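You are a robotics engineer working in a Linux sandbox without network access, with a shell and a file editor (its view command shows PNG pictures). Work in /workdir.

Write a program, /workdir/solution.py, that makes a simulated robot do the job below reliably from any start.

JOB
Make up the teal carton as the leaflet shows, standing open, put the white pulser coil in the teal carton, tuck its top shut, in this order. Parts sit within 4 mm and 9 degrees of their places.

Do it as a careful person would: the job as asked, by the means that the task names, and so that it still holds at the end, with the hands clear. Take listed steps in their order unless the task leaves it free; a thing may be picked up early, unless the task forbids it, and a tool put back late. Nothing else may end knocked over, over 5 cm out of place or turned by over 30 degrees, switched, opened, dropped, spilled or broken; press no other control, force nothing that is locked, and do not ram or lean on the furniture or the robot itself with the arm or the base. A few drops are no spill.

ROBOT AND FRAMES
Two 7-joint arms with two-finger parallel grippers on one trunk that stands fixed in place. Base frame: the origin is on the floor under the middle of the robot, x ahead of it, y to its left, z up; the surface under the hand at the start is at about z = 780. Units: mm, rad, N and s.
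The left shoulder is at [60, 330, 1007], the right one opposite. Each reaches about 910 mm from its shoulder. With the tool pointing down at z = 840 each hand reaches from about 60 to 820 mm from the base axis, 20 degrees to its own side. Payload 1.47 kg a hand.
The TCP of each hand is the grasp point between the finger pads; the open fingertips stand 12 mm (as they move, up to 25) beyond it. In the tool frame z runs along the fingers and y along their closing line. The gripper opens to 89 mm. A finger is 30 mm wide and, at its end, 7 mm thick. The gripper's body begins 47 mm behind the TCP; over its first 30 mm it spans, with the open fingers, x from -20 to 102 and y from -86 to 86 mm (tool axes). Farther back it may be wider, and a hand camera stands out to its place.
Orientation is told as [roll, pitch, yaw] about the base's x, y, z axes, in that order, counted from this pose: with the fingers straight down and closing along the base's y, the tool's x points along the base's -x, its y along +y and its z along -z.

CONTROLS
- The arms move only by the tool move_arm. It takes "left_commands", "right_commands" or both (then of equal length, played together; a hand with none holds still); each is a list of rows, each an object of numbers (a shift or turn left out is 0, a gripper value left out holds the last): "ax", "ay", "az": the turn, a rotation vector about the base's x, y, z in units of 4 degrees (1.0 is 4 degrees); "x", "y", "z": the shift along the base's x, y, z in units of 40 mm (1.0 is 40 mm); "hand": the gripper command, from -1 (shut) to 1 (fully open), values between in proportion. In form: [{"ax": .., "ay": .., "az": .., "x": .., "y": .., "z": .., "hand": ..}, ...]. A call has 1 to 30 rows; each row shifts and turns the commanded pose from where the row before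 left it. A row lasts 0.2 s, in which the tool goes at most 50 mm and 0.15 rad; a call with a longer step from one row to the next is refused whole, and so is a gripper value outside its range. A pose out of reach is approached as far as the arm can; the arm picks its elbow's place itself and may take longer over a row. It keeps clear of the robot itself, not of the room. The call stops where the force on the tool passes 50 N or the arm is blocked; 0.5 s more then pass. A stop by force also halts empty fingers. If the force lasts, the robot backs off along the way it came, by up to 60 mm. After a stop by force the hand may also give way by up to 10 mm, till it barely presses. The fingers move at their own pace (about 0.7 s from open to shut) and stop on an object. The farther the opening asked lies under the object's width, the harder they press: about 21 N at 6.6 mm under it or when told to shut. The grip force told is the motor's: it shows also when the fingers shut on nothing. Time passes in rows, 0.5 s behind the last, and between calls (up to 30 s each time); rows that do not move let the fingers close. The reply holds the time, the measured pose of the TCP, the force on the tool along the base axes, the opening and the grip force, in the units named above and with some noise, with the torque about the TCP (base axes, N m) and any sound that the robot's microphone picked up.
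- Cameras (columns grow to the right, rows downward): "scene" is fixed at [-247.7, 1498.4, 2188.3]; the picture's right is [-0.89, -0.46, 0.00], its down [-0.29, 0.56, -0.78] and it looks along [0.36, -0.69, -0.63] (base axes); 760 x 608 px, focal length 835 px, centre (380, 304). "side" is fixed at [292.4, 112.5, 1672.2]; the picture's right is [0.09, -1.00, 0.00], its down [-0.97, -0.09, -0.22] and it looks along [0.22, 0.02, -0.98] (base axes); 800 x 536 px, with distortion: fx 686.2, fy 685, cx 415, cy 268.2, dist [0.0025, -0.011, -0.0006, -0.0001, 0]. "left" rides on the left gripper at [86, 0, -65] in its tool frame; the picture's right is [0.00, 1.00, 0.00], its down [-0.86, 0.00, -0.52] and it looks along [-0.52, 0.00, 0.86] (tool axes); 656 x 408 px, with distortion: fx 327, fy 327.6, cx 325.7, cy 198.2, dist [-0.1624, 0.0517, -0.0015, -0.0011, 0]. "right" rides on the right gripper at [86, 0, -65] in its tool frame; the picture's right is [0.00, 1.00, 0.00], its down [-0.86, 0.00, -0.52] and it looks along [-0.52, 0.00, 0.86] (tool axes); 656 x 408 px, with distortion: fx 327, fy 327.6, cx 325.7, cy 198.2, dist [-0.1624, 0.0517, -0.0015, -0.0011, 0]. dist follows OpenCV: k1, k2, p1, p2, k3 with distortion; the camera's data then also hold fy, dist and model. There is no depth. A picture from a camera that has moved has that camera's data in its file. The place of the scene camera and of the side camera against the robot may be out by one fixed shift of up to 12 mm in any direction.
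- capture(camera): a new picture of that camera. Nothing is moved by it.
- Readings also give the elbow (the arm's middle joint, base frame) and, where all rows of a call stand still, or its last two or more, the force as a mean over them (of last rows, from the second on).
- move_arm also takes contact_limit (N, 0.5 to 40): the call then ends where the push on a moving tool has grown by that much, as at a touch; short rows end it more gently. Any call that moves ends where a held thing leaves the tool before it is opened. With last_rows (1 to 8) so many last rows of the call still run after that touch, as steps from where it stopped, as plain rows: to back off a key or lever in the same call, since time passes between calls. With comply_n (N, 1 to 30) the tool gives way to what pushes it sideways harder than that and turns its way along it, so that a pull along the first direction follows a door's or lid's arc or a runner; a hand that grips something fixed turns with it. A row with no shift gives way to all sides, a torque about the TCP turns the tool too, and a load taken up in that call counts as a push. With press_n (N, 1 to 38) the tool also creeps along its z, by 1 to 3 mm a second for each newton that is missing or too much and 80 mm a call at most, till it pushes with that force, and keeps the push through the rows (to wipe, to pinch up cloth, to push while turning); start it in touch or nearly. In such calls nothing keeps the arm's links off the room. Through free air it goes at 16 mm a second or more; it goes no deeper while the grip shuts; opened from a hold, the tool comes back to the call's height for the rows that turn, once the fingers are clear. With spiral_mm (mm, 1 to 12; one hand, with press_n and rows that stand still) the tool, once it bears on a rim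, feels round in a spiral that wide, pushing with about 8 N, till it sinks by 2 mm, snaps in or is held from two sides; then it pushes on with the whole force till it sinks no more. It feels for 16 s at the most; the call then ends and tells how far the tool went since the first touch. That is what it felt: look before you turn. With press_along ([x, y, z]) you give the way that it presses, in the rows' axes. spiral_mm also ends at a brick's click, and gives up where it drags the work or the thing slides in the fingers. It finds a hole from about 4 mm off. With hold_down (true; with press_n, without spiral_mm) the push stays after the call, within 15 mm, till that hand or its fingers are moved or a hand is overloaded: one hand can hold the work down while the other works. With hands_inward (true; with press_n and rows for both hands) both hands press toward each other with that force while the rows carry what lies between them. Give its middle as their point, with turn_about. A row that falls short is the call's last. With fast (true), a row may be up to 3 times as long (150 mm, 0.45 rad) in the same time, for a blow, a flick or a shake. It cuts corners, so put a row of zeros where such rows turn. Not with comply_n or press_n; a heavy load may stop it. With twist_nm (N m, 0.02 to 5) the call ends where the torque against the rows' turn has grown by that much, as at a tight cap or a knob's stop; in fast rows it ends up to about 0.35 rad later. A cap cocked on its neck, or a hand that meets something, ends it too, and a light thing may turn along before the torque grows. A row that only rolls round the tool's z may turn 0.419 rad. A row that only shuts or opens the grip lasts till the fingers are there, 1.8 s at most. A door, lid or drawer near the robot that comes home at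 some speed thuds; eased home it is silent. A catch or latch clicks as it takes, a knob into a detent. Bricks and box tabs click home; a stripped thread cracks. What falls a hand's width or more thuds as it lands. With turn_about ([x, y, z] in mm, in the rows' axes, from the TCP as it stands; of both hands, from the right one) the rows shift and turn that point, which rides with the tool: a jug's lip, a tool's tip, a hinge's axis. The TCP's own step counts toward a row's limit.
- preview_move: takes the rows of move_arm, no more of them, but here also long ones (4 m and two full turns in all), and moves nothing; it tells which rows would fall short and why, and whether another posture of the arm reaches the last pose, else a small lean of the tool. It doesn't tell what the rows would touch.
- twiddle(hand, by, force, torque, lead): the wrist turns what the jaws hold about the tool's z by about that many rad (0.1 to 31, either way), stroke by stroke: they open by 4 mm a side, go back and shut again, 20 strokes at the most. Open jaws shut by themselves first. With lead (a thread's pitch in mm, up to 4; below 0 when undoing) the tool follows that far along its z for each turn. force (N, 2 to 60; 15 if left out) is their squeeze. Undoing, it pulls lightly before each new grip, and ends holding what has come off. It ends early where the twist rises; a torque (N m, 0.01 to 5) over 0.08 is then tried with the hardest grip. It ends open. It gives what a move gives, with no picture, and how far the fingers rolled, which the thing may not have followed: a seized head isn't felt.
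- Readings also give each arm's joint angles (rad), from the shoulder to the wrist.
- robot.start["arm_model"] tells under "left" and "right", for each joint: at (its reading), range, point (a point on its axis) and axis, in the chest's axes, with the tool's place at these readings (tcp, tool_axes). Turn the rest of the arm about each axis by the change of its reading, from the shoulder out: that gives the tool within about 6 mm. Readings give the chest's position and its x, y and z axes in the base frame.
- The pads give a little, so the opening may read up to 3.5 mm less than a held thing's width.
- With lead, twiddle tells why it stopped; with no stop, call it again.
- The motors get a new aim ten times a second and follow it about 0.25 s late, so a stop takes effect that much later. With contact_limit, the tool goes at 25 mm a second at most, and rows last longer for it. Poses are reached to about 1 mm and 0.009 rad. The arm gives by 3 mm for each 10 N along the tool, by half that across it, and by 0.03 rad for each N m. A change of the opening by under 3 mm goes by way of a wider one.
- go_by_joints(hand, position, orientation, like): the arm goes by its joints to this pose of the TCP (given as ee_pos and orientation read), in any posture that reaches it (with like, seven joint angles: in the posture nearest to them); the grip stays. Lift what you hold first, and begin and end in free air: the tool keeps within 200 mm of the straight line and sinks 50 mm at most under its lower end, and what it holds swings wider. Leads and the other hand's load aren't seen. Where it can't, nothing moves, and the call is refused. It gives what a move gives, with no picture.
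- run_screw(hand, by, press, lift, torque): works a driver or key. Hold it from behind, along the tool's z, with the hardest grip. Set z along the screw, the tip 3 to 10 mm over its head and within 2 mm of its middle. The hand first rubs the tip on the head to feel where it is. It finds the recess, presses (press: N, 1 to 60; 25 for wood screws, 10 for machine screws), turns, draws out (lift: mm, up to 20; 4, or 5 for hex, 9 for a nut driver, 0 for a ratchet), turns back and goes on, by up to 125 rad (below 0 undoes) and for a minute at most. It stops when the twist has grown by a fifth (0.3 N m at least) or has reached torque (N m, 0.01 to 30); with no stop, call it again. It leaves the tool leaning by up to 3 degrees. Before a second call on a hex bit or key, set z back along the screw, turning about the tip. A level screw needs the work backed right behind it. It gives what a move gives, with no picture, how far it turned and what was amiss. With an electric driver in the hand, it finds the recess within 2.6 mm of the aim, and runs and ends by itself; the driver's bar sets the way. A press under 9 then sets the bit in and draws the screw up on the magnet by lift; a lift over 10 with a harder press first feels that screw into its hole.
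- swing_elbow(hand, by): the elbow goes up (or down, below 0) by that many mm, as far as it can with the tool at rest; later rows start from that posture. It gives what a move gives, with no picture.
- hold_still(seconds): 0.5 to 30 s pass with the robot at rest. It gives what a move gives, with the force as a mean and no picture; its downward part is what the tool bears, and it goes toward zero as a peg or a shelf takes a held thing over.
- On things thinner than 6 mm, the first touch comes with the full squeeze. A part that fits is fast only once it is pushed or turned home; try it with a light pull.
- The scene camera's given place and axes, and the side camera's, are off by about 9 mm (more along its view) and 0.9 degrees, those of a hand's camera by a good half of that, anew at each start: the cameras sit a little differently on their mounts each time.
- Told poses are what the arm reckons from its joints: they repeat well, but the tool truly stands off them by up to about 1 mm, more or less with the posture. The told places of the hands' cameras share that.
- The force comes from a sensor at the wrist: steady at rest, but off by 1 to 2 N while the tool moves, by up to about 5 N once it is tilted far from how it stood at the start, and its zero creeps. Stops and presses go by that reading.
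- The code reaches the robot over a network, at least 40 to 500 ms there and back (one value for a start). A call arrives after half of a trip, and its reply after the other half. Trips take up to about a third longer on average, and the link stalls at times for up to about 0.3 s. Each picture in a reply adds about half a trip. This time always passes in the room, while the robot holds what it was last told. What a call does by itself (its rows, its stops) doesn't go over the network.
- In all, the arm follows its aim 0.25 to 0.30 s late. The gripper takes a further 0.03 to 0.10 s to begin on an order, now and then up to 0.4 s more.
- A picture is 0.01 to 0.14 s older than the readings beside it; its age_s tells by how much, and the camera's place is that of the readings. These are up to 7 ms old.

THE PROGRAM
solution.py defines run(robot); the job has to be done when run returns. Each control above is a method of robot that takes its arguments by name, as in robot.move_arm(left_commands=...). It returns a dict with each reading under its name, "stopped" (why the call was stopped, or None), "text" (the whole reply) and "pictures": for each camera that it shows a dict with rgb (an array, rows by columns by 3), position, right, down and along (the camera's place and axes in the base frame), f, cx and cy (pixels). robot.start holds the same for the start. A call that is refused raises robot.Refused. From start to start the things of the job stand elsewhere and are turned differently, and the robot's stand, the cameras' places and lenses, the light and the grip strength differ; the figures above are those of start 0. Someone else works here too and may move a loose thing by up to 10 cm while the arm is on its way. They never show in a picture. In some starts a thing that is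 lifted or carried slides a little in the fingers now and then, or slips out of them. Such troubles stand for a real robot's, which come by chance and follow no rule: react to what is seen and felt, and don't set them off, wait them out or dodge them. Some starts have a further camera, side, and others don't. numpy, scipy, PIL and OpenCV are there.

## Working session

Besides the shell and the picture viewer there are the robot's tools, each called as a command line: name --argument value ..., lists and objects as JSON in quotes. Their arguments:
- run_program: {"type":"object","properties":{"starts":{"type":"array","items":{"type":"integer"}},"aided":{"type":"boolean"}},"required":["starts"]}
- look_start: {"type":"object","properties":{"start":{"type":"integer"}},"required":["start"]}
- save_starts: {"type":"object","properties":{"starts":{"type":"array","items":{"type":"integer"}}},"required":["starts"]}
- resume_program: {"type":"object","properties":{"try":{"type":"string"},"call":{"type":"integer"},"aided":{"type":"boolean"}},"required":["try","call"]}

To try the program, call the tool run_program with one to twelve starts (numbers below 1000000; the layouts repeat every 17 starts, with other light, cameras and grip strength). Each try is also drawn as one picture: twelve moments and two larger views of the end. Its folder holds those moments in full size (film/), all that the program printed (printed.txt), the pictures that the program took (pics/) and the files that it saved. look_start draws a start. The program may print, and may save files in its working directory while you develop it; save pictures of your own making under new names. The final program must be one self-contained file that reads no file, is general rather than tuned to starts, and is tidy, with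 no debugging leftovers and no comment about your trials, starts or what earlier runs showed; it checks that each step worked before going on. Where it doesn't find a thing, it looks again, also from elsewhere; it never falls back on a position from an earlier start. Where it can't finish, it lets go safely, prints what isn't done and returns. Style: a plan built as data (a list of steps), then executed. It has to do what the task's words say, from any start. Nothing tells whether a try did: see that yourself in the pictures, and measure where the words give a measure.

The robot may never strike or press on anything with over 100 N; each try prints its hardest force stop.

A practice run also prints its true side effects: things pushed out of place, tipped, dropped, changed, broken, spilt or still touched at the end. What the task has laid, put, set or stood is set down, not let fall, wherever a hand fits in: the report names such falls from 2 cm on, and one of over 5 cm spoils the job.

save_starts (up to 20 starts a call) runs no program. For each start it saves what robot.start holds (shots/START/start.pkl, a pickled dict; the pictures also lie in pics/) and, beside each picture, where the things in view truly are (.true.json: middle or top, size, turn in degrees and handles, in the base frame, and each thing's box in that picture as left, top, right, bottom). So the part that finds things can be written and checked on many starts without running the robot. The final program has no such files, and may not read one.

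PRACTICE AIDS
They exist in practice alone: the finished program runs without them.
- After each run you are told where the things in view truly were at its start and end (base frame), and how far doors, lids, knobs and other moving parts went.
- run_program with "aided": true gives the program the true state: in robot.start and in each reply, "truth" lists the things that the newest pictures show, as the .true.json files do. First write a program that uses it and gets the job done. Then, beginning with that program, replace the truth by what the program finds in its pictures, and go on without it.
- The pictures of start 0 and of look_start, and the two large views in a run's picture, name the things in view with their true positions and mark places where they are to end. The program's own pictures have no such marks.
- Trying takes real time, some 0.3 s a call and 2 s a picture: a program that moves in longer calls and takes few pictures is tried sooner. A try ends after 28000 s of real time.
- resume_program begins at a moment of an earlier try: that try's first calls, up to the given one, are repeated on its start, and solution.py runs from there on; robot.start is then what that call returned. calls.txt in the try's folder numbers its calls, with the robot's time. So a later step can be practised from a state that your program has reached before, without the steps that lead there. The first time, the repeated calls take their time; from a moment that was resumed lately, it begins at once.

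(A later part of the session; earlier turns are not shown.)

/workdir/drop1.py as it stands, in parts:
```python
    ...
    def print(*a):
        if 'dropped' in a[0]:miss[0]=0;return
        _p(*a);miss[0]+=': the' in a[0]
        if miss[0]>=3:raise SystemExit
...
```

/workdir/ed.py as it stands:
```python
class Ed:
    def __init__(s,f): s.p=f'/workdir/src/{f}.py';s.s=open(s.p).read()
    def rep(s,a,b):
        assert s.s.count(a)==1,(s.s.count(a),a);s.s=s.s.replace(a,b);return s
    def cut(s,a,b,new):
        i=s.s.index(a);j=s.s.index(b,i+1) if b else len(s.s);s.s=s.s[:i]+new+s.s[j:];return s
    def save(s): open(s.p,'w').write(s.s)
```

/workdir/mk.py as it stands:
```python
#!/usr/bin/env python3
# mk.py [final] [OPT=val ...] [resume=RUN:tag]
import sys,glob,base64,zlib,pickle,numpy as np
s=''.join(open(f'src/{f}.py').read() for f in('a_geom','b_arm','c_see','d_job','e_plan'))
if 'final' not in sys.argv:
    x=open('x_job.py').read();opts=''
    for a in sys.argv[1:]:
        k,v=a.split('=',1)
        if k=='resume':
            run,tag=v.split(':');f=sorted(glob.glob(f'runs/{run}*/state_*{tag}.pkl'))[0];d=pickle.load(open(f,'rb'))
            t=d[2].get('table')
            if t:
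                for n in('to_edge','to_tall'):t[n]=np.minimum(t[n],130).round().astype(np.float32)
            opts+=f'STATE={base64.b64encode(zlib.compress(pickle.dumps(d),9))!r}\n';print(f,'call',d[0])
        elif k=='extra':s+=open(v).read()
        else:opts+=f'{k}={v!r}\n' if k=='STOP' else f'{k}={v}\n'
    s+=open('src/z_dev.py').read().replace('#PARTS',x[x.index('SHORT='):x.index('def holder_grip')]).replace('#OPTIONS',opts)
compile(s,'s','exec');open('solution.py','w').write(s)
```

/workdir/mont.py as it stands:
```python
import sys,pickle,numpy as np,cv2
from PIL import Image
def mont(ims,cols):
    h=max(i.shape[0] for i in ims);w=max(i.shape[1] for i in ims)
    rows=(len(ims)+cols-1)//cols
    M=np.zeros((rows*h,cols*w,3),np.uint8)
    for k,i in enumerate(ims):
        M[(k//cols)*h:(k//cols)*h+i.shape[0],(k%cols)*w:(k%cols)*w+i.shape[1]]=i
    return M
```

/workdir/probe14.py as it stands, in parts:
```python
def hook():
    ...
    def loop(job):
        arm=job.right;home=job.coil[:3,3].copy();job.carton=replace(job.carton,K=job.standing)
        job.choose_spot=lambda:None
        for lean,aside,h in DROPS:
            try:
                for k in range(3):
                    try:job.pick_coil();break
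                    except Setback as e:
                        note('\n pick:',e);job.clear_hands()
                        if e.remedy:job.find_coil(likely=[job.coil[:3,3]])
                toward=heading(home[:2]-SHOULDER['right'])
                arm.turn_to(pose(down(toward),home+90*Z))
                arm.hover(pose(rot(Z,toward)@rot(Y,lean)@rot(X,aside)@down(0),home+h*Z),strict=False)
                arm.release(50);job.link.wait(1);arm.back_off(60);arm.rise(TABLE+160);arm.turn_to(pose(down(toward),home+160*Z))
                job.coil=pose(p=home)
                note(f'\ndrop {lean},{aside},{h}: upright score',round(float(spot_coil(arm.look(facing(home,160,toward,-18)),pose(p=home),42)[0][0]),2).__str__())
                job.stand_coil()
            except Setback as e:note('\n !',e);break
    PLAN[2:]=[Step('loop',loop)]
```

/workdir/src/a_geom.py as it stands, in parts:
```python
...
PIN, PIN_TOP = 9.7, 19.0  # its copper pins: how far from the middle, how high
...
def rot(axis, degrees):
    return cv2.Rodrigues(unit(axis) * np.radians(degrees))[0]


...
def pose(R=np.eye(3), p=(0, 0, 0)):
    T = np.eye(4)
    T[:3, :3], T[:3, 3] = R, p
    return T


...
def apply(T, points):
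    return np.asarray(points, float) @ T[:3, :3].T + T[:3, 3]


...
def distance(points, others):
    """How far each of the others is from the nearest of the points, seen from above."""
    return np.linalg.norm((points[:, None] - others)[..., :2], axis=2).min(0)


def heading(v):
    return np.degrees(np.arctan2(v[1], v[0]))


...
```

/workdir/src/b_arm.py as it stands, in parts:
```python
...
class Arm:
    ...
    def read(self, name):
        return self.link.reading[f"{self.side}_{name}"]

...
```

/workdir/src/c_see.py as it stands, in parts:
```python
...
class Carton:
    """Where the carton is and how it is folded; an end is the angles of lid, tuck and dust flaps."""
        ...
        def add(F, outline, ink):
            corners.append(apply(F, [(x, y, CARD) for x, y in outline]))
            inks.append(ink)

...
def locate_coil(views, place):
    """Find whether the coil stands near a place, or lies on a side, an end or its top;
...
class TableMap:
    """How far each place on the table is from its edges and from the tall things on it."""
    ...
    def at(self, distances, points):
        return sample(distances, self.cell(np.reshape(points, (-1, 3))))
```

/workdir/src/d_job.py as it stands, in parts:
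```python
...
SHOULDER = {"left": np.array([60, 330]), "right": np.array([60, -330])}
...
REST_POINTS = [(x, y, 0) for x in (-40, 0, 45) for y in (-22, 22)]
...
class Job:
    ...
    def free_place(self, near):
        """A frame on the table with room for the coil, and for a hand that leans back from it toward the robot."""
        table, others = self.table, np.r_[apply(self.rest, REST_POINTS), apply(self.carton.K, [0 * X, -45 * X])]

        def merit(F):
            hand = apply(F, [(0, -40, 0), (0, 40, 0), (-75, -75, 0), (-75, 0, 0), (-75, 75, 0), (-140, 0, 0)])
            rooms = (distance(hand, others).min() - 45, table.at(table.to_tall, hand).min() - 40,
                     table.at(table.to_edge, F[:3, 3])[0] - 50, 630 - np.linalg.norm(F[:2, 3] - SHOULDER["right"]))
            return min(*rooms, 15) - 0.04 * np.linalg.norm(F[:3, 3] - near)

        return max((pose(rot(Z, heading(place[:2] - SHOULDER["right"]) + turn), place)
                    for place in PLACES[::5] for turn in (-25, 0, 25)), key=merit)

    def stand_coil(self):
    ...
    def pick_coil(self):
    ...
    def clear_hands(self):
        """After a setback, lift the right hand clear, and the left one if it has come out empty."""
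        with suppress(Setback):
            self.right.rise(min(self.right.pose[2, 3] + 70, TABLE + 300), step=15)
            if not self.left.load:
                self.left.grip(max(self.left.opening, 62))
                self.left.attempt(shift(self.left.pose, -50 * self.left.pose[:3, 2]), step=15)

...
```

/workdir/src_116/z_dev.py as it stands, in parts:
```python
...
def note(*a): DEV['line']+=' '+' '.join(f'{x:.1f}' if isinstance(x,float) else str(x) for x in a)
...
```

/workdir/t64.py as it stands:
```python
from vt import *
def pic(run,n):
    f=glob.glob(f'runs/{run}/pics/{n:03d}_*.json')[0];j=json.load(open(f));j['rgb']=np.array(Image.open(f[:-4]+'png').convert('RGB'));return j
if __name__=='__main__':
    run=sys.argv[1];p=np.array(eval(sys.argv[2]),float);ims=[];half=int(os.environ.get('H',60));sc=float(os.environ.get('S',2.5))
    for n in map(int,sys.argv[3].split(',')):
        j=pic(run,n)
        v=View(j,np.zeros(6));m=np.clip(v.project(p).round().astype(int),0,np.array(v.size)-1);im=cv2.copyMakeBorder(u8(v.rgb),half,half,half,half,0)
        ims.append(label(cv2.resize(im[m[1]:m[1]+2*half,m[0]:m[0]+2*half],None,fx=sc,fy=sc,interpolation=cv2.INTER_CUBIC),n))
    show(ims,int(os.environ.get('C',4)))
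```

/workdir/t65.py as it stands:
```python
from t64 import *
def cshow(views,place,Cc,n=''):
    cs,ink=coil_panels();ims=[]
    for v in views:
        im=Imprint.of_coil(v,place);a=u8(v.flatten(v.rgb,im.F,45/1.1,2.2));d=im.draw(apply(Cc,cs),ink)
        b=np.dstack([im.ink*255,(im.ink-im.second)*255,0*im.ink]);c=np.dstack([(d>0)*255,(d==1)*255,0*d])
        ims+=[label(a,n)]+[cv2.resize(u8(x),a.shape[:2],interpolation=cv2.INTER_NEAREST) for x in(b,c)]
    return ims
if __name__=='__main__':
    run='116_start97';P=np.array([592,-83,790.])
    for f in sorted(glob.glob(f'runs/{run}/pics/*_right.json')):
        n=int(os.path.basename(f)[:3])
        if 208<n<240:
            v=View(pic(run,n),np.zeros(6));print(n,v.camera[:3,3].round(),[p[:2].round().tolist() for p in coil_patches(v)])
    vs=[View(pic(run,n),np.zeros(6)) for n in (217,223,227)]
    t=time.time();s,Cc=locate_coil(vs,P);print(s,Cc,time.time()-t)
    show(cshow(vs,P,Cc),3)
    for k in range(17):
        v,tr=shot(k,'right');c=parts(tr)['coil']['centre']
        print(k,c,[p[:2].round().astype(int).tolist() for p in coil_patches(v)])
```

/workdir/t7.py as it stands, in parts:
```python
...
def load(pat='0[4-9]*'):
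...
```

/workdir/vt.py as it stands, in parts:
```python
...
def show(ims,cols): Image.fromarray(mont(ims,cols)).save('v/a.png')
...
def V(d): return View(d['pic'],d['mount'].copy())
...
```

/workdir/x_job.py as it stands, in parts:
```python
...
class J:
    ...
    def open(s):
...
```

View /workdir/runs/123_start8/film.png

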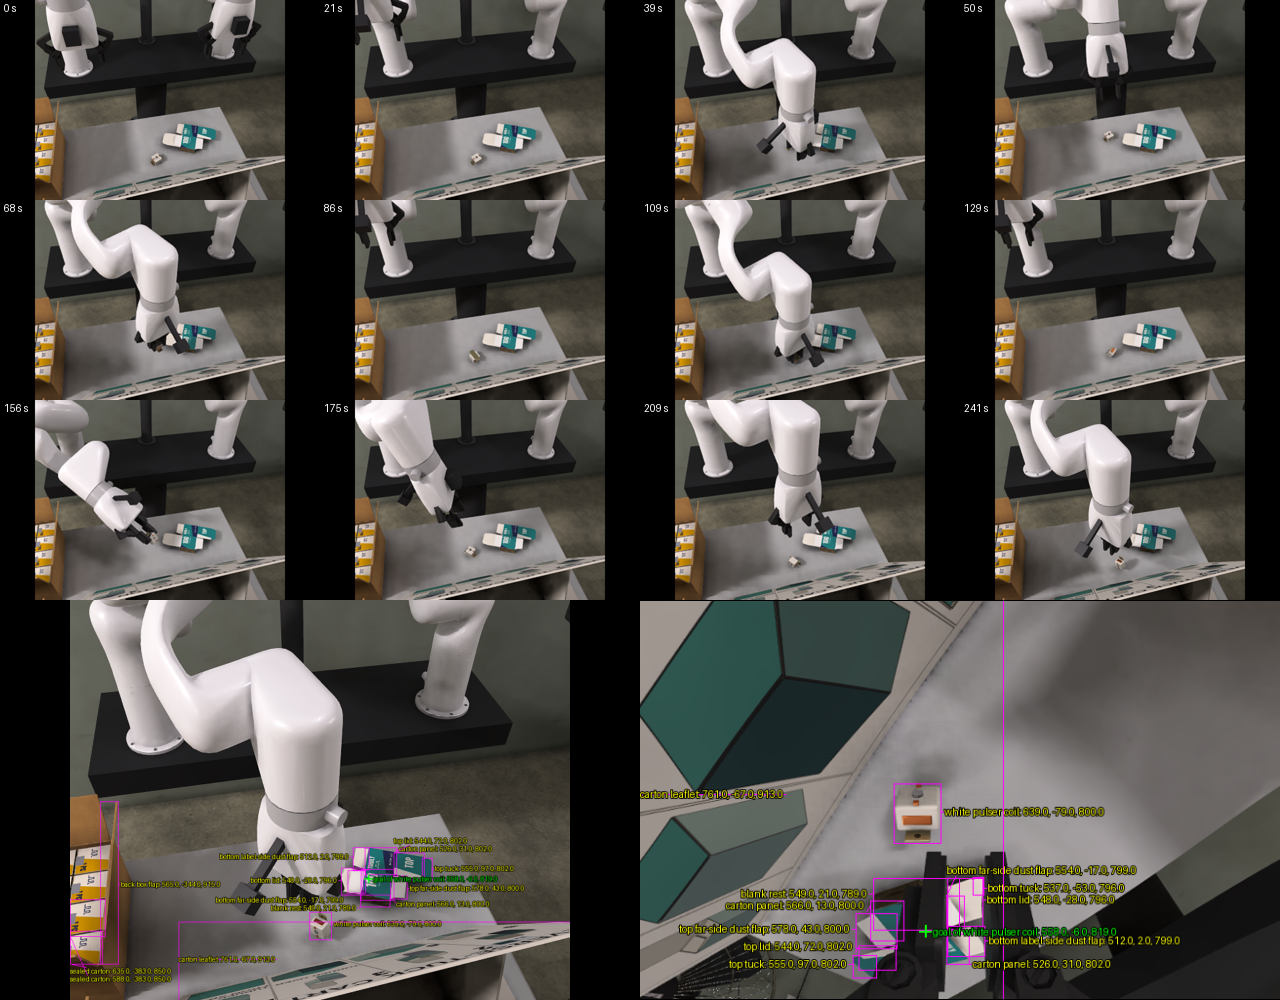

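```bash
cd /workdir; python3 - <<'E'
from ed import Ed
e=Ed('d_job')
e.cut('''        def merit(F):''','''        return max((pose(rot(Z, heading(place''','''        def merit(F):
            hand = apply(F, [(0, -40, 0), (0, 40, 0), (-75, -75, 0), (-75, 0, 0), (-75, 75, 0), (-140, 0, 0)])
            arm = apply(F, [(x, 0, 0) for x in (0, -80, -160, -240)])
            rooms = (distance(hand, others).min() - 45, table.at(table.to_tall, arm).min() - 110,
                     table.at(table.to_edge, arm[0])[0] - 50, 630 - np.linalg.norm(F[:2, 3] - SHOULDER["right"]))
            return np.minimum(rooms, 15).sum() - 0.04 * np.linalg.norm(F[:3, 3] - near)

''')
e.rep("for turn in (-25, 0, 25)), key=merit)","for turn in (-40, -20, 0, 20)), key=merit)")
e.save()
s=open('probe14.py').read()
s=s.replace("home=job.coil[:3,3].copy();","home=job.coil[:3,3].copy();")
s=s.replace("                toward=heading(home[:2]-SHOULDER['right'])\n","                F=_fp(job,home);home=F[:3,3]+PIN_TOP*Z;toward=heading(F[:3,0])\n")
s=s.replace("            except Setback as e:note('\\n !',e);break","            except Setback as e:\n                note('\\n !',e);job.clear_hands()\n                if arm.load:break\n                job.stand_coil()")
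open('probe14.py','w').write(s)
E
cat > t66.py <<'E'
# offline: free_place over the saved states
from vt import *
seen=set()
for f in sorted(glob.glob('runs/11[24]_*/state_*pick_coil.pkl')):
    r=f.split('/')[1]
    if r in seen:continue
    seen.add(r)
    c,name,st,arms=pickle.load(open(f,'rb'));job=Job.__new__(Job);vars(job).update(st);job.carton=Carton(**st['carton']);t=TableMap.__new__(TableMap);vars(t).update(st['table']);job.table=t
    near=job.coil[:3,3];t0=time.time();F=job.free_place(near)
    others=np.r_[apply(job.rest, REST_POINTS), apply(job.carton.K, [0 * X, -45 * X])]
    hand = apply(F, [(0, -40, 0), (0, 40, 0), (-75, -75, 0), (-75, 0, 0), (-75, 75, 0), (-140, 0, 0)]);arm = apply(F, [(x, 0, 0) for x in (0, -80, -160, -240)])
    print(r,near[:2].round(),F[:2,3],round(heading(F[:3,0])),'loose',round(distance(hand,others).min()),'tall',t.at(t.to_tall,arm).round(),'edge',t.at(t.to_edge,arm[0]).round(),'reach',round(np.linalg.norm(F[:2,3]-SHOULDER['right'])),round(time.time()-t0,1))
E
python3 t66.py
```

```text
112_start74 [583.  19.] [497.   2.] 17 loose 41 tall [186. 175. 187. 226.] edge [65.] reach 549 0.2
112_start75 [592. -78.] [593. -22.] 50 loose 63 tall [183. 201. 234. 275.] edge [66.] reach 616 0.2
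112_start76 [599. -92.] [ 563. -112.] 23 loose 67 tall [133. 190. 173. 179.] edge [84.] reach 548 0.2
112_start77 [530.  57.] [539.  44.] 38 loose 75 tall [140. 181. 144. 141.] edge [105.] reach 608 0.2
112_start78 [541.  52.] [503.  68.] 2 loose 61 tall [179. 259. 325. 359.] edge [71.] reach 596 0.2
112_start79 [555.  56.] [551.  26.] 36 loose 61 tall [129. 163. 129. 129.] edge [90.] reach 606 0.2
112_start80 [490. -48.] [497. -58.] -8 loose 60 tall [198. 275. 333. 382.] edge [65.] reach 515 0.2
112_start81 [581.  38.] [527.  62.] 0 loose 68 tall [178. 258. 321. 348.] edge [95.] reach 610 0.2
114_start82 [573. -77.] [ 545. -130.] 22 loose 66 tall [135. 177. 162. 183.] edge [93.] reach 525 0.2
114_start83 [536. -61.] [527. -58.] 10 loose 72 tall [163. 224. 226. 260.] edge [95.] reach 540 0.2
114_start84 [ 517. -164.] [ 515. -160.] -20 loose 102 tall [126. 163. 211. 278.] edge [83.] reach 486 0.2
114_start85 [490.  47.] [503.  38.] 20 loose 71 tall [172. 156. 165. 204.] edge [71.] reach 576 0.2
114_start86 [535. -44.] [497. -58.] -8 loose 59 tall [183. 259. 330. 378.] edge [65.] reach 515 0.2
114_start87 [ 539. -125.] [ 539. -106.] 5 loose 87 tall [128. 127. 147. 197.] edge [97.] reach 529 0.2
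114_start88 [551. -72.] [545. -70.] 8 loose 75 tall [133. 157. 164. 203.] edge [95.] reach 550 0.2
114_start89 [534. 125.] [515.  50.] 20 loose 42 tall [169. 166. 168. 203.] edge [83.] reach 593 0.2
```

```bash
cd /workdir; ./mk.py extra=probe14.py "DROPS=[(0,-50,40),(-62,0,30),(-30,-45,60)]"
```

```text
(no output)
```

run_program --starts '[11,4,16]' --aided true

```text
start 11: the program ran to its end; ended at 209 s after 117 calls; force stops 0; side effects: none; picture: runs/124_start11/film.png
truly, at the start (base frame, mm): white pulser coil middle [555.0, 56.0, 790.0], turned -36.0 degrees; teal carton top [545.0, 194.0, 819.0], turned 148.0 degrees; back box flap middle [565.0, -194.0, 915.0], turned to -18.0 degrees (shut 90.0, open -18.0); top tuck middle [556.0, 296.0, 802.0], turned to 0.0 degrees (shut 90.0, open 0.0); sealed carton middle [495.0, -233.0, 850.0], turned 0.0 degrees; left box flap middle [456.0, -280.0, 912.0], turned to -18.0 degrees (shut 90.0, open -18.0); sealed carton middle [542.0, -233.0, 850.0], turned 0.0 degrees; top lid middle [542.0, 273.0, 802.0], turned to 0.0 degrees (shut 90.0, open 0.0); sealed carton middle [588.0, -233.0, 850.0], turned 0.0 degrees; carton leaflet middle [738.0, 54.0, 913.0], turned -88.0 degrees; bottom tuck middle [518.0, 150.0, 796.0], turned to -0.0 degrees (shut 90.0, open 0.0); carton panel middle [519.0, 235.0, 802.0], turned to 6.0 degrees (shut 0.0, open 90.0); side panel middle [518.0, 235.0, 799.0], turned to 6.0 degrees (shut 0.0, open 90.0); sealed carton middle [635.0, -233.0, 850.0], turned 0.0 degrees; sealed carton middle [495.0, -280.0, 850.0], turned 0.0 degrees; bottom lid middle [532.0, 174.0, 796.0], turned to -0.0 degrees (shut 90.0, open 0.0)
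truly, at the end (base frame, mm): white pulser coil middle [564.0, 10.0, 790.0], turned 78.0 degrees; teal carton top [545.0, 194.0, 819.0], turned 148.0 degrees; bottom tuck middle [518.0, 150.0, 796.0], turned to -0.0 degrees (shut 90.0, open 0.0); bottom lid middle [532.0, 174.0, 796.0], turned to -0.0 degrees (shut 90.0, open 0.0); bottom far-side dust flap middle [540.0, 184.0, 799.0], turned to 0.0 degrees (shut 90.0, open 0.0); bottom label-side dust flap middle [500.0, 208.0, 799.0], turned to -0.0 degrees (shut 90.0, open 0.0); carton panel middle [556.0, 212.0, 800.0], turned to 6.0 degrees (shut 0.0, open 90.0); carton leaflet middle [738.0, 54.0, 913.0], turned -88.0 degrees; back box flap middle [565.0, -194.0, 915.0], turned to -18.0 degrees (shut 90.0, open -18.0); carton panel middle [519.0, 235.0, 802.0], turned to 6.0 degrees (shut 0.0, open 90.0); blank rest middle [540.0, 222.0, 789.0], turned -122.0 degrees; top far-side dust flap middle [572.0, 240.0, 800.0], turned to 0.0 degrees (shut 90.0, open 0.0); top lid middle [542.0, 273.0, 802.0], turned to 0.0 degrees (shut 90.0, open 0.0); sealed carton middle [495.0, -233.0, 850.0], turned 0.0 degrees; sealed carton middle [542.0, -233.0, 850.0], turned 0.0 degrees; top tuck middle [556.0, 296.0, 802.0], turned to 0.0 degrees (shut 90.0, open 0.0)
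truly, parts that move: back box flap turns from 90 (shut) to -18 (open) degrees: -18 at the start, -18 to -18 on the way, -18 at the end; top tuck turns from 90 (shut) to 0 (open) degrees: 0 at the start, 0 to 0 on the way, 0 at the end; left box flap turns from 90 (shut) to -18 (open) degrees: -18 at the start, -18 to -18 on the way, -18 at the end; top lid turns from 90 (shut) to 0 (open) degrees: 0 at the start, 0 to 0 on the way, 0 at the end; bottom tuck turns from 90 (shut) to 0 (open) degrees: -0 at the start, -0 to -0 on the way, -0 at the end; carton panel turns from 0 (shut) to 90 (open) degrees: 6 at the start, 6 to 6 on the way, 6 at the end; side panel turns from 0 (shut) to 90 (open) degrees: 6 at the start, 6 to 6 on the way, 6 at the end; bottom lid turns from 90 (shut) to 0 (open) degrees: -0 at the start, -0 to -0 on the way, -0 at the end
1 survey: spot [473. 104.] 23 mount [-3.4  2.5  2. ]
19 loop: 
drop 0,-50,40: upright score 0.22 
  @45 lc [558.  15.] 0.55 up90 [556.  21. 792.] -136 true ([557.0, 21.0, 792.0], 43.0, 90, [780.0, 804.0]) -> [551.  26.] 36 M0.73@51 M0.71@52 M0.74@53 <stopped in row 10 (right hand): the force on the tool change> M0.73@54 M0.75@55 M0.73@56 M0.70@57 
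  @65 lc [537.  35.] 0.62 up0 [543.  20. 790.] -56 true ([543.0, 20.0, 790.0], -53.0, 0, [780.0, 800.0]) M0.76@75 M0.75@76 M0.72@78 M0.75@79 
drop -62,0,30: upright score 0.07 
  @91 lc [581.  43.] 0.56 up0 [591.  53. 790.] -144 true ([591.0, 54.0, 790.0], 37.0, 0, [780.0, 800.0]) 
drop -30,-45,60: upright score 0.5 
  @117 lc [567.  25.] 0.55 up0 [564.   9. 790.] -104 true ([564.0, 10.0, 790.0], 78.0, 0, [780.0, 800.0])
The coil is in the carton, and the carton is shut.
calls 117 t 209

start 4: the program ran to its end; ended at 221 s after 118 calls; force stops 0; side effects: none; picture: runs/124_start4/film.png
truly, at the start (base frame, mm): white pulser coil middle [533.0, 124.0, 790.0], turned 102.0 degrees; teal carton top [558.0, 196.0, 819.0], turned 175.0 degrees; left box flap middle [456.0, -230.0, 912.0], turned to -18.0 degrees (shut 90.0, open -18.0); back box flap middle [565.0, -144.0, 915.0], turned to -18.0 degrees (shut 90.0, open -18.0); top tuck middle [523.0, 293.0, 802.0], turned to 0.0 degrees (shut 90.0, open 0.0); top lid middle [521.0, 265.0, 802.0], turned to 0.0 degrees (shut 90.0, open 0.0); sealed carton middle [495.0, -183.0, 850.0], turned 0.0 degrees; carton panel middle [517.0, 221.0, 802.0], turned to 6.0 degrees (shut 0.0, open 90.0); side panel middle [517.0, 221.0, 799.0], turned to 6.0 degrees (shut 0.0, open 90.0); top far-side dust flap middle [562.0, 249.0, 800.0], turned to 0.0 degrees (shut 90.0, open 0.0); sealed carton middle [542.0, -183.0, 850.0], turned 0.0 degrees; sealed carton middle [495.0, -230.0, 850.0], turned 0.0 degrees; carton panel middle [561.0, 217.0, 800.0], turned to 6.0 degrees (shut 0.0, open 90.0); bottom label-side dust flap middle [513.0, 189.0, 799.0], turned to -0.0 degrees (shut 90.0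, open 0.0); blank rest middle [541.0, 219.0, 789.0], turned -95.0 degrees; sealed carton middle [542.0, -230.0, 850.0], turned 0.0 degrees
truly, at the end (base frame, mm): teal carton middle [562.0, 214.0, 796.0], turned 168.0 degrees; white pulser coil middle [529.0, 31.0, 790.0], turned 21.0 degrees; teal carton top [558.0, 194.0, 819.0], turned 168.0 degrees; bottom tuck middle [547.0, 144.0, 793.0], turned to -0.0 degrees (shut 90.0, open 0.0); bottom label-side dust flap middle [511.0, 192.0, 799.0], turned to -0.0 degrees (shut 90.0, open 0.0); bottom lid middle [553.0, 171.0, 795.0], turned to -4.4 degrees (shut 90.0, open 0.0); bottom far-side dust flap middle [557.0, 183.0, 799.0], turned to 0.0 degrees (shut 90.0, open 0.0); carton panel middle [519.0, 223.0, 802.0], turned to 5.5 degrees (shut 0.0, open 90.0); back box flap middle [565.0, -144.0, 915.0], turned to -18.0 degrees (shut 90.0, open -18.0); side panel middle [519.0, 224.0, 799.0], turned to 5.5 degrees (shut 0.0, open 90.0); carton panel middle [562.0, 214.0, 799.0], turned to 5.5 degrees (shut 0.0, open 90.0); blank rest middle [541.0, 219.0, 789.0], turned -95.0 degrees; top far-side dust flap middle [568.0, 246.0, 799.0], turned to 0.0 degrees (shut 90.0, open 0.0); top lid middle [528.0, 267.0, 801.0], turned to 0.1 degrees (shut 90.0, open 0.0); sealed carton middle [495.0, -183.0, 850.0], turned 0.0 degrees; sealed carton middle [542.0, -183.0, 850.0], turned 0.0 degrees
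truly, parts that move: left box flap turns from 90 (shut) to -18 (open) degrees: -18 at the start, -18 to -18 on the way, -18 at the end; back box flap turns from 90 (shut) to -18 (open) degrees: -18 at the start, -18 to -18 on the way, -18 at the end; top tuck turns from 90 (shut) to 0 (open) degrees: 0 at the start, 0 to 0 on the way, 0 at the end; top lid turns from 90 (shut) to 0 (open) degrees: 0 at the start, 0 to 0.1 on the way, 0.1 at the end; carton panel turns from 0 (shut) to 90 (open) degrees: 6 at the start, 6 to 6 on the way, 6 at the end; side panel turns from 0 (shut) to 90 (open) degrees: 6 at the start, 5.5 to 6 on the way, 5.5 at the end; top far-side dust flap turns from 90 (shut) to 0 (open) degrees: 0 at the start, 0 to 0 on the way, 0 at the end; carton panel turns from 0 (shut) to 90 (open) degrees: 6 at the start, 6 to 6 on the way, 6 at the end
1 survey: spot [485.  38.] 23 mount [ 7.  -1.6  6.4]
19 loop: short [500.  94. 940.] 20 [ -1.  -1. -20.] [ 1.1  1.3 -0.2  0.3 -0.5  2.   0.5] 
drop 0,-50,40: upright score 0.15 
  @45 lc [519.  32.] 0.55 up90 [518.  40. 792.] -160 true ([517.0, 39.0, 792.0], 20.0, 90, [780.0, 804.0]) -> [515.  50.] 20 <stopped in row 9 (right hand): the force on the tool changed> 
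  @65 lc [511.  33.] 0.55 up0 [507.  48. 790.] -72 true ([507.0, 47.0, 790.0], -70.0, 0, [780.0, 800.0]) 
drop -62,0,30: upright score 0.03 
  @92 lc [549.  57.] 0.60 up0 [561.  67. 790.] 32 true ([560.0, 65.0, 790.0], 30.0, 0, [780.0, 800.0]) 
drop -30,-45,60: upright score 0.47 
  @118 lc [540.  41.] 0.48 up0 [530.  31. 790.] -160 true ([529.0, 31.0, 790.0], 21.0, 0, [780.0, 800.0])
The coil is in the carton, and the carton is shut.
calls 118 t 221

start 16: the program crashed; ended at 400 s after 203 calls; force stops 0; side effects: none; picture: runs/124_start16/film.png
truly, at the start (base frame, mm): white pulser coil middle [517.0, -164.0, 790.0], turned -111.0 degrees; teal carton top [557.0, 48.0, 819.0], turned -168.0 degrees; top tuck middle [495.0, 130.0, 802.0], turned to 0.0 degrees (shut 90.0, open 0.0); top lid middle [501.0, 103.0, 802.0], turned to 0.0 degrees (shut 90.0, open 0.0); top far-side dust flap middle [545.0, 100.0, 800.0], turned to 0.0 degrees (shut 90.0, open 0.0); carton panel middle [510.0, 59.0, 802.0], turned to 6.0 degrees (shut 0.0, open 90.0); back box flap middle [565.0, -294.0, 915.0], turned to -18.0 degrees (shut 90.0, open -18.0); carton panel middle [553.0, 68.0, 800.0], turned to 6.0 degrees (shut 0.0, open 90.0); left box flap middle [456.0, -380.0, 912.0], turned to -18.0 degrees (shut 90.0, open -18.0); bottom label-side dust flap middle [515.0, 27.0, 799.0], turned to -0.0 degrees (shut 90.0, open 0.0); blank rest middle [534.0, 64.0, 789.0], turned -78.0 degrees; sealed carton middle [495.0, -333.0, 850.0], turned 0.0 degrees; bottom far-side dust flap middle [561.0, 37.0, 799.0], turned to 0.0 degrees (shut 90.0, open 0.0); bottom lid middle [562.0, 25.0, 796.0], turned to -0.0 degrees (shut 90.0, open 0.0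); sealed carton middle [542.0, -333.0, 850.0], turned 0.0 degrees; bottom tuck middle [568.0, -2.0, 796.0], turned to -0.0 degrees (shut 90.0, open 0.0)
truly, at the end (base frame, mm): white pulser coil middle [569.0, -181.0, 790.0], turned 154.0 degrees; teal carton top [557.0, 48.0, 819.0], turned -168.0 degrees; bottom label-side dust flap middle [515.0, 27.0, 799.0], turned to -0.0 degrees (shut 90.0, open 0.0); carton panel middle [510.0, 59.0, 802.0], turned to 6.0 degrees (shut 0.0, open 90.0); bottom tuck middle [568.0, -2.0, 796.0], turned to -0.0 degrees (shut 90.0, open 0.0); bottom far-side dust flap middle [561.0, 37.0, 799.0], turned to 0.0 degrees (shut 90.0, open 0.0); bottom lid middle [562.0, 25.0, 796.0], turned to -0.0 degrees (shut 90.0, open 0.0); carton panel middle [553.0, 68.0, 800.0], turned to 6.0 degrees (shut 0.0, open 90.0); top lid middle [501.0, 103.0, 802.0], turned to 0.0 degrees (shut 90.0, open 0.0); blank rest middle [534.0, 64.0, 789.0], turned -78.0 degrees; top far-side dust flap middle [545.0, 100.0, 800.0], turned to 0.0 degrees (shut 90.0, open 0.0); top tuck middle [495.0, 130.0, 802.0], turned to 0.0 degrees (shut 90.0, open 0.0); carton leaflet middle [739.0, -7.0, 913.0], turned -92.0 degrees; back box flap middle [565.0, -294.0, 915.0], turned to -18.0 degrees (shut 90.0, open -18.0); sealed carton middle [495.0, -333.0, 850.0], turned 0.0 degrees; sealed carton middle [542.0, -333.0, 850.0], turned 0.0 degrees
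truly, parts that move: top tuck turns from 90 (shut) to 0 (open) degrees: 0 at the start, 0 to 0 on the way, 0 at the end; top lid turns from 90 (shut) to 0 (open) degrees: 0 at the start, 0 to 0 on the way, 0 at the end; top far-side dust flap turns from 90 (shut) to 0 (open) degrees: 0 at the start, 0 to 0 on the way, 0 at the end; carton panel turns from 0 (shut) to 90 (open) degrees: 6 at the start, 6 to 6 on the way, 6 at the end; back box flap turns from 90 (shut) to -18 (open) degrees: -18 at the start, -18 to -18 on the way, -18 at the end; carton panel turns from 0 (shut) to 90 (open) degrees: 6 at the start, 6 to 6 on the way, 6 at the end; left box flap turns from 90 (shut) to -18 (open) degrees: -18 at the start, -18 to -18 on the way, -18 at the end; bottom label-side dust flap turns from 90 (shut) to 0 (open) degrees: -0 at the start, -0 to -0 on the way, -0 at the end
short [ 471.  -15. 1038.] -97 [ -1.  -0. -57.] [-0.4  1.3  2.   1.9 -1.6  2.  -3.1] short [ 470.  -15. 1000.] -98 [  0.  -0. -15.] [-0.4  1.3  2.   1.9 -1.5  2.  -3.1] 
  @163 lc [ 563. -188.] 0.11 up0 [ 567. -198.  790.] -136 true ([569.0, -181.0, 790.0], 154.0, 0, [780.0, 800.0]) 
  @170 lc [534.  32.] 0.03 up113 [525.  33. 794.] 12 true ([569.0, -181.0, 790.0], 154.0, 0, [780.0, 800.0]) 
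  @177 lc [500.  35.] 0.07 up0 [510.  44. 790.] 152 true ([569.0, -181.0, 790.0], 154.0, 0, [780.0, 800.0]) 
  @190 lc [523.  93.] 0.05 up90 [514.  81. 792.] -48 true ([569.0, -181.0, 790.0], 154.0, 0, [780.0, 800.0]) short [ 463. -105.  970.] -20 [ 8. 89. -2.] [-0.4  1.3  1.9  2.  -1.5  1.9 -3.1] short [490.  21. 966.] -87 [-20. -36.   1.] [-0.4  1.3  1.9  2.  -1.5  1.9 -3.1] short [481.  59. 971.] 43 [-11. -74.  -4.] [-0.4  1.3  1.9  2.  -1.5  1.9 -3.1] short [446.  78. 966.] 163 [ 25. -93.   1.] [-0.4  1.3  1.9  2.  -1.5  1.9 -3.1] 
  @198 lc [488.  65.] 0.11 up0 [504.  55. 790.] -120 true ([569.0, -181.0, 790.0], 154.0, 0, [780.0, 800.0]) short [485.  77. 970.] -70 [-14. -92.  -3.] [-0.4  1.3  1.9  2.  -1.5  1.9 -3.1]
loop: the coil is not in sight
Traceback (most recent call last):
  File "solution.py", line 1932, in run
    try:execute(job,plan,REMEDIES)
        ~~~~~~~^^^^^^^^^^^^^^^^^^^
  File "solution.py", line 1737, in execute
    onward = None if name in done else step.action(job, *step.arguments)
                                       ~~~~~~~~~~~^^^^^^^^^^^^^^^^^^^^^^
  File "solution.py", line 1863, in action
    pickle.dump((DEV['calls'],step.name,{k:(vars(v) if k in('carton','table') and v else v) for k,v in vars(job).items() if k not in('link','left','right','views')},[{k:(tuple(v) if k=='load' and v else v) for k,v in vars(x).items() if k!='link'} for x in(job.left,job.right)]),open(f"state_{DEV['calls']:04d}_{DEV['tag']}.pkl",'wb'))
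    ~~~~~~~~~~~^^^^^^^^^^^^^^^^^^^^^^^^^^^^^^^^^^^^^^^^^^^^^^^^^^^^^^^^^^^^^^^^^^^^^^^^^^^^^^^^^^^^^^^^^^^^^^^^^^^^^^^^^^^^^^^^^^^^^^^^^^^^^^^^^^^^^^^^^^^^^^^^^^^^^^^^^^^^^^^^^^^^^^^^^^^^^^^^^^^^^^^^^^^^^^^^^^^^^^^^^^^^^^^^^^^^^^^^^^^^^^^^^^^^^^^^^^^^^^^^^^^^^^^^^^^^^^^^^^^^^^^^^^^^^^^^^^^^^^^^^^^^^^^^^^^^^^^^^^^^^^^^^^^^^^^^^^^^^^^
AttributeError: Can't get local object 'hook.<locals>.loop.<locals>.<lambda>'
```

```bash
cd /workdir; head -c 3500 runs/124_start16/printed.txt; python3 - <<'E'
from vt import *
L=pickle.load(open('runs/124_start16/log.pkl','rb'))
last=None
for c,tag,n,k,o in L:
    j=np.array(o['right_joint angles'])
    if last is None or abs(j[2]-last[2])>0.35:print(c,n,np.array(o['right_ee_pos']).round(),np.degrees(o['right_orientation']).round(),j,(o['stopped'] or '')[:50]);last=j
E
```

```text
1 survey: spot [485. 152.] 14 mount [-2.1 -0.2  3. ]
19 loop: 
 pick: the coil has been moved 
drop 0,-50,40: upright score 0.18 
  @59 lc [ 507. -173.] 0.57 up90 [ 509. -166.  792.] 160 true ([509.0, -167.0, 792.0], 162.0, 90, [780.0, 804.0]) -> [ 515. -160.] -20 <stopped in row 8 (right hand): the force on the tool changed> 
  @79 lc [ 502. -171.] 0.51 up0 [ 507. -157.  790.] -112 true ([507.0, -158.0, 790.0], 70.0, 0, [780.0, 800.0]) 
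drop -62,0,30: upright score 0.03 
  @113 lc [ 563. -187.] 0.11 up0 [ 572. -188.  790.] 128 true ([569.0, -181.0, 790.0], 154.0, 0, [780.0, 800.0]) 
  @120 lc [534.  31.] 0.02 up90 [520.  30. 792.] -24 true ([569.0, -181.0, 790.0], 154.0, 0, [780.0, 800.0]) 
  @127 lc [500.  36.] 0.07 up0 [510.  45. 790.] -24 true ([569.0, -181.0, 790.0], 154.0, 0, [780.0, 800.0]) 
  @140 lc [524.  93.] 0.06 up90 [517.  77. 792.] -56 true ([569.0, -181.0, 790.0], 154.0, 0, [780.0, 800.0]) short [ 463. -105.  970.] -20 [ 9. 89. -2.] [-0.4  1.3  1.9  2.  -1.5  1.9 -3.1] short [485.  77. 970.] -70 [-13. -93.  -2.] [-0.4  1.3  1.9  2.  -1.5  1.9 -3.1] 
 ! the coil is not in sight short [ 471.  -15. 1038.] -97 [ -1.  -0. -57.] [-0.4  1.3  2.   1.9 -1.6  2.  -3.1] short [ 470.  -15. 1000.] -98 [  0.  -0. -15.] [-0.4  1.3  2.   1.9 -1.5  2.  -3.1] 
  @163 lc [ 563. -188.] 0.11 up0 [ 567. -198.  790.] -136 true ([569.0, -181.0, 790.0], 154.0, 0, [780.0, 800.0]) 
  @170 lc [534.  32.] 0.03 up113 [525.  33. 794.] 12 true ([569.0, -181.0, 790.0], 154.0, 0, [780.0, 800.0]) 
  @177 lc [500.  35.] 0.07 up0 [510.  44. 790.] 152 true ([569.0, -181.0, 790.0], 154.0, 0, [780.0, 800.0]) 
  @190 lc [523.  93.] 0.05 up90 [514.  81. 792.] -48 true ([569.0, -181.0, 790.0], 154.0, 0, [780.0, 800.0]) short [ 463. -105.  970.] -20 [ 8. 89. -2.] [-0.4  1.3  1.9  2.  -1.5  1.9 -3.1] short [490.  21. 966.] -87 [-20. -36.   1.] [-0.4  1.3  1.9  2.  -1.5  1.9 -3.1] short [481.  59. 971.] 43 [-11. -74.  -4.] [-0.4  1.3  1.9  2.  -1.5  1.9 -3.1] short [446.  78. 966.] 163 [ 25. -93.   1.] [-0.4  1.3  1.9  2.  -1.5  1.9 -3.1] 
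  @198 lc [488.  65.] 0.11 up0 [504.  55. 790.] -120 true ([569.0, -181.0, 790.0], 154.0, 0, [780.0, 800.0]) short [485.  77. 970.] -70 [-14. -92.  -3.] [-0.4  1.3  1.9  2.  -1.5  1.9 -3.1]
loop: the coil is not in sight
Traceback (most recent call last):
  File "solution.py", line 1932, in run
    try:execute(job,plan,REMEDIES)
        ~~~~~~~^^^^^^^^^^^^^^^^^^^
  File "solution.py", line 1737, in execute
    onward = None if name in done else step.action(job, *step.arguments)
                                       ~~~~~~~~~~~^^^^^^^^^^^^^^^^^^^^^^
  File "solution.py", line 1863, in action
    pickle.dump((DEV['calls'],step.name,{k:(vars(v) if k in('carton','table') and v else v) for k,v in vars(job).items() if k not in('link','left','right','views')},[{k:(tuple(v) if k=='load' and v else v) for k,v in vars(x).items() if k!='link'} for x in(job.left,job.right)]),open(f"state_{DEV['calls']:04d}_{DEV['tag']}.pkl",'wb'))
2 go_by_joints [ 400. -300. 1100.] [  0.   0. 180.] [ 0.1 -0.5  0.   2.1  0.   1.5  0.1] 
3 move_arm [475.  18. 930.] [-30.  -2. 127.] [ 0.1  0.   0.6  2.4 -0.1  0.2  1.7] Traceback (most recent call last):
  File "<stdin>", line 5, in <module>
KeyError: 'right_joint angles'
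```

```bash
cd /workdir; cat > t67.py <<'E'
from t65 import *
def triples(run):
    "(calls) triples of three-sided looks from printed.txt"
    import re
    for m in re.finditer(r'@(\d+) lc \[\s*(-?\d+)\.\s+(-?\d+)\.\].*?true \(\[(.*?)\], (.*?), (\d+)',open(f'runs/{run}/printed.txt').read()):
        c=int(m[1]);fs=[f for f in sorted(glob.glob(f'runs/{run}/d_*.pkl')) if int(os.path.basename(f)[2:6])<=c][-3:]
        yield c,[V(pickle.load(open(f,'rb'))) for f in fs],np.array([float(m[2]),float(m[3]),790]),np.array(eval(m[4])),float(m[5]),int(m[6])
if __name__=='__main__':
    ims=[]
    for c,vs,P,true,yaw,tilt in triples(sys.argv[1]):
        if str(c) in sys.argv[2].split(','):
            s,Cc=locate_coil(vs,P);print(c,s);ims.append(cshow(vs,P,Cc,c))
    show([x for row in zip(*[[im[k:k+3] for k in (0,3,6)] for im in ims]) for t in row for x in t],3*len(ims))
E
python3 t67.py 124_start16 79,113; python3 - <<'E'
from vt import *
L=pickle.load(open('runs/124_start16/log.pkl','rb'))
for c,tag,n,k,o in L:
    if 'right_joint angles' in o and (c<20 or 125<c<147):print(c,n,np.array(o['right_ee_pos']).round(),np.degrees(o['right_orientation']).round(),np.array(o['right_joint angles']),(o['stopped'] or '')[:50])
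E
```

```text
79 0.5024170307148272
113 0.11537026018830876
1 go_by_joints [ 372. -121. 1070.] [0. 0. 0.] [ 1.  -0.4 -0.3  2.1 -0.1  1.4 -2.4] 
2 go_by_joints [ 400. -300. 1100.] [  0.   0. 180.] [ 0.1 -0.5  0.   2.1  0.   1.5  0.1] 
3 move_arm [475.  18. 930.] [-30.  -2. 127.] [ 0.1  0.   0.6  2.4 -0.1  0.2  1.7] 
5 move_arm [475.  18. 929.] [  -7.   29. -153.] [ 0.1  0.   0.6  2.4 -0.   0.2  0.2] 
7 move_arm [475.  20. 929.] [ 30.   7. -61.] [ 0.   0.   0.7  2.4 -0.1  0.2 -1.3] 
9 move_arm [ 475.   20. 1000.] [ 30.   7. -61.] [ 0.  -0.1  0.7  2.3  0.1  0.5 -1.4] 
10 go_by_joints [ 400. -300. 1100.] [ -0.   0. 180.] [ 0.1 -0.5  0.   2.1  0.   1.5  0.1] 
11 go_by_joints [ 400. -300. 1100.] [  -0.    0. -180.] [ 0.1 -0.5  0.   2.1  0.   1.5  0.1] 
12 move_arm [427. -20. 970.] [   0.   22. -180.] [ 0.1 -0.2  0.6  2.3 -0.2  0.7  0.9] 
14 move_arm [459.  72. 963.] [ -15.   22. -150.] [ 0.2  0.1  0.6  2.1  0.3  0.5 -0. ] 
16 move_arm [ 451. -191.  944.] [   0.   18. -160.] [ 0.  -0.4  0.3  2.6  0.2  0.6 -0.2] 
18 move_arm [ 451. -191. 1001.] [   0.   18. -160.] [ 0.  -0.5  0.3  2.5  0.2  0.8 -0.2] 
19 go_by_joints [ 400. -300. 1100.] [   0.    0. -180.] [ 0.1 -0.5  0.   2.1  0.   1.5  0.1] 
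126 move_arm [458.  51. 966.] [ -0. -22. -20.] [ 0.1  0.3  0.9  1.9 -0.7  1.1 -1.5] 
128 move_arm [ 457.   51. 1000.] [ -0. -22. -20.] [ 0.1  0.2  0.9  1.8 -0.6  1.2 -1.6] 
129 go_by_joints [ 399. -300. 1100.] [  0.  -0. 180.] [ 0.1 -0.5  0.   2.1  0.   1.5  0.1] 
130 go_by_joints [ 400. -300. 1100.] [   0.   -0. -180.] [ 0.1 -0.5  0.   2.1  0.   1.5  0.1] 
131 move_arm [427. -19. 970.] [  0.  22. 180.] [ 0.1 -0.2  0.7  2.3 -0.2  0.7  0.9] 
133 move_arm [461.  71. 963.] [ -15.   22. -150.] [ 0.2  0.1  0.6  2.1  0.3  0.5 -0. ] 
135 move_arm [525.  49. 966.] [  0. -22.  92.] [0.3 0.3 0.3 1.8 0.3 0.9 2. ] 
137 move_arm [518.  87. 971.] [  -0.   -5. -138.] [ 0.4  0.7  0.5  1.1 -0.3  1.5  0.2] 
139 move_arm [482. 106. 966.] [  0. -22. -18.] [ 0.3  0.5  0.8  1.6 -0.8  1.2 -1.5] 
141 move_arm [472. -16. 968.] [-21.   4.  83.] [-0.4  1.3  1.9  2.  -1.5  1.9 -3.1] 
143 move_arm [471. -15. 968.] [-21.   5.  83.] [-0.4  1.3  1.9  2.  -1.5  1.9 -3.1] 
145 move_arm [470. -15. 981.] [-21.   5.  82.] [-0.4  1.3  2.   1.9 -1.6  2.  -3.1] 
146 move_arm [471. -16. 981.] [-21.   5.  82.] [-0.4  1.3  2.   1.9 -1.6  2.  -3.1] 
```

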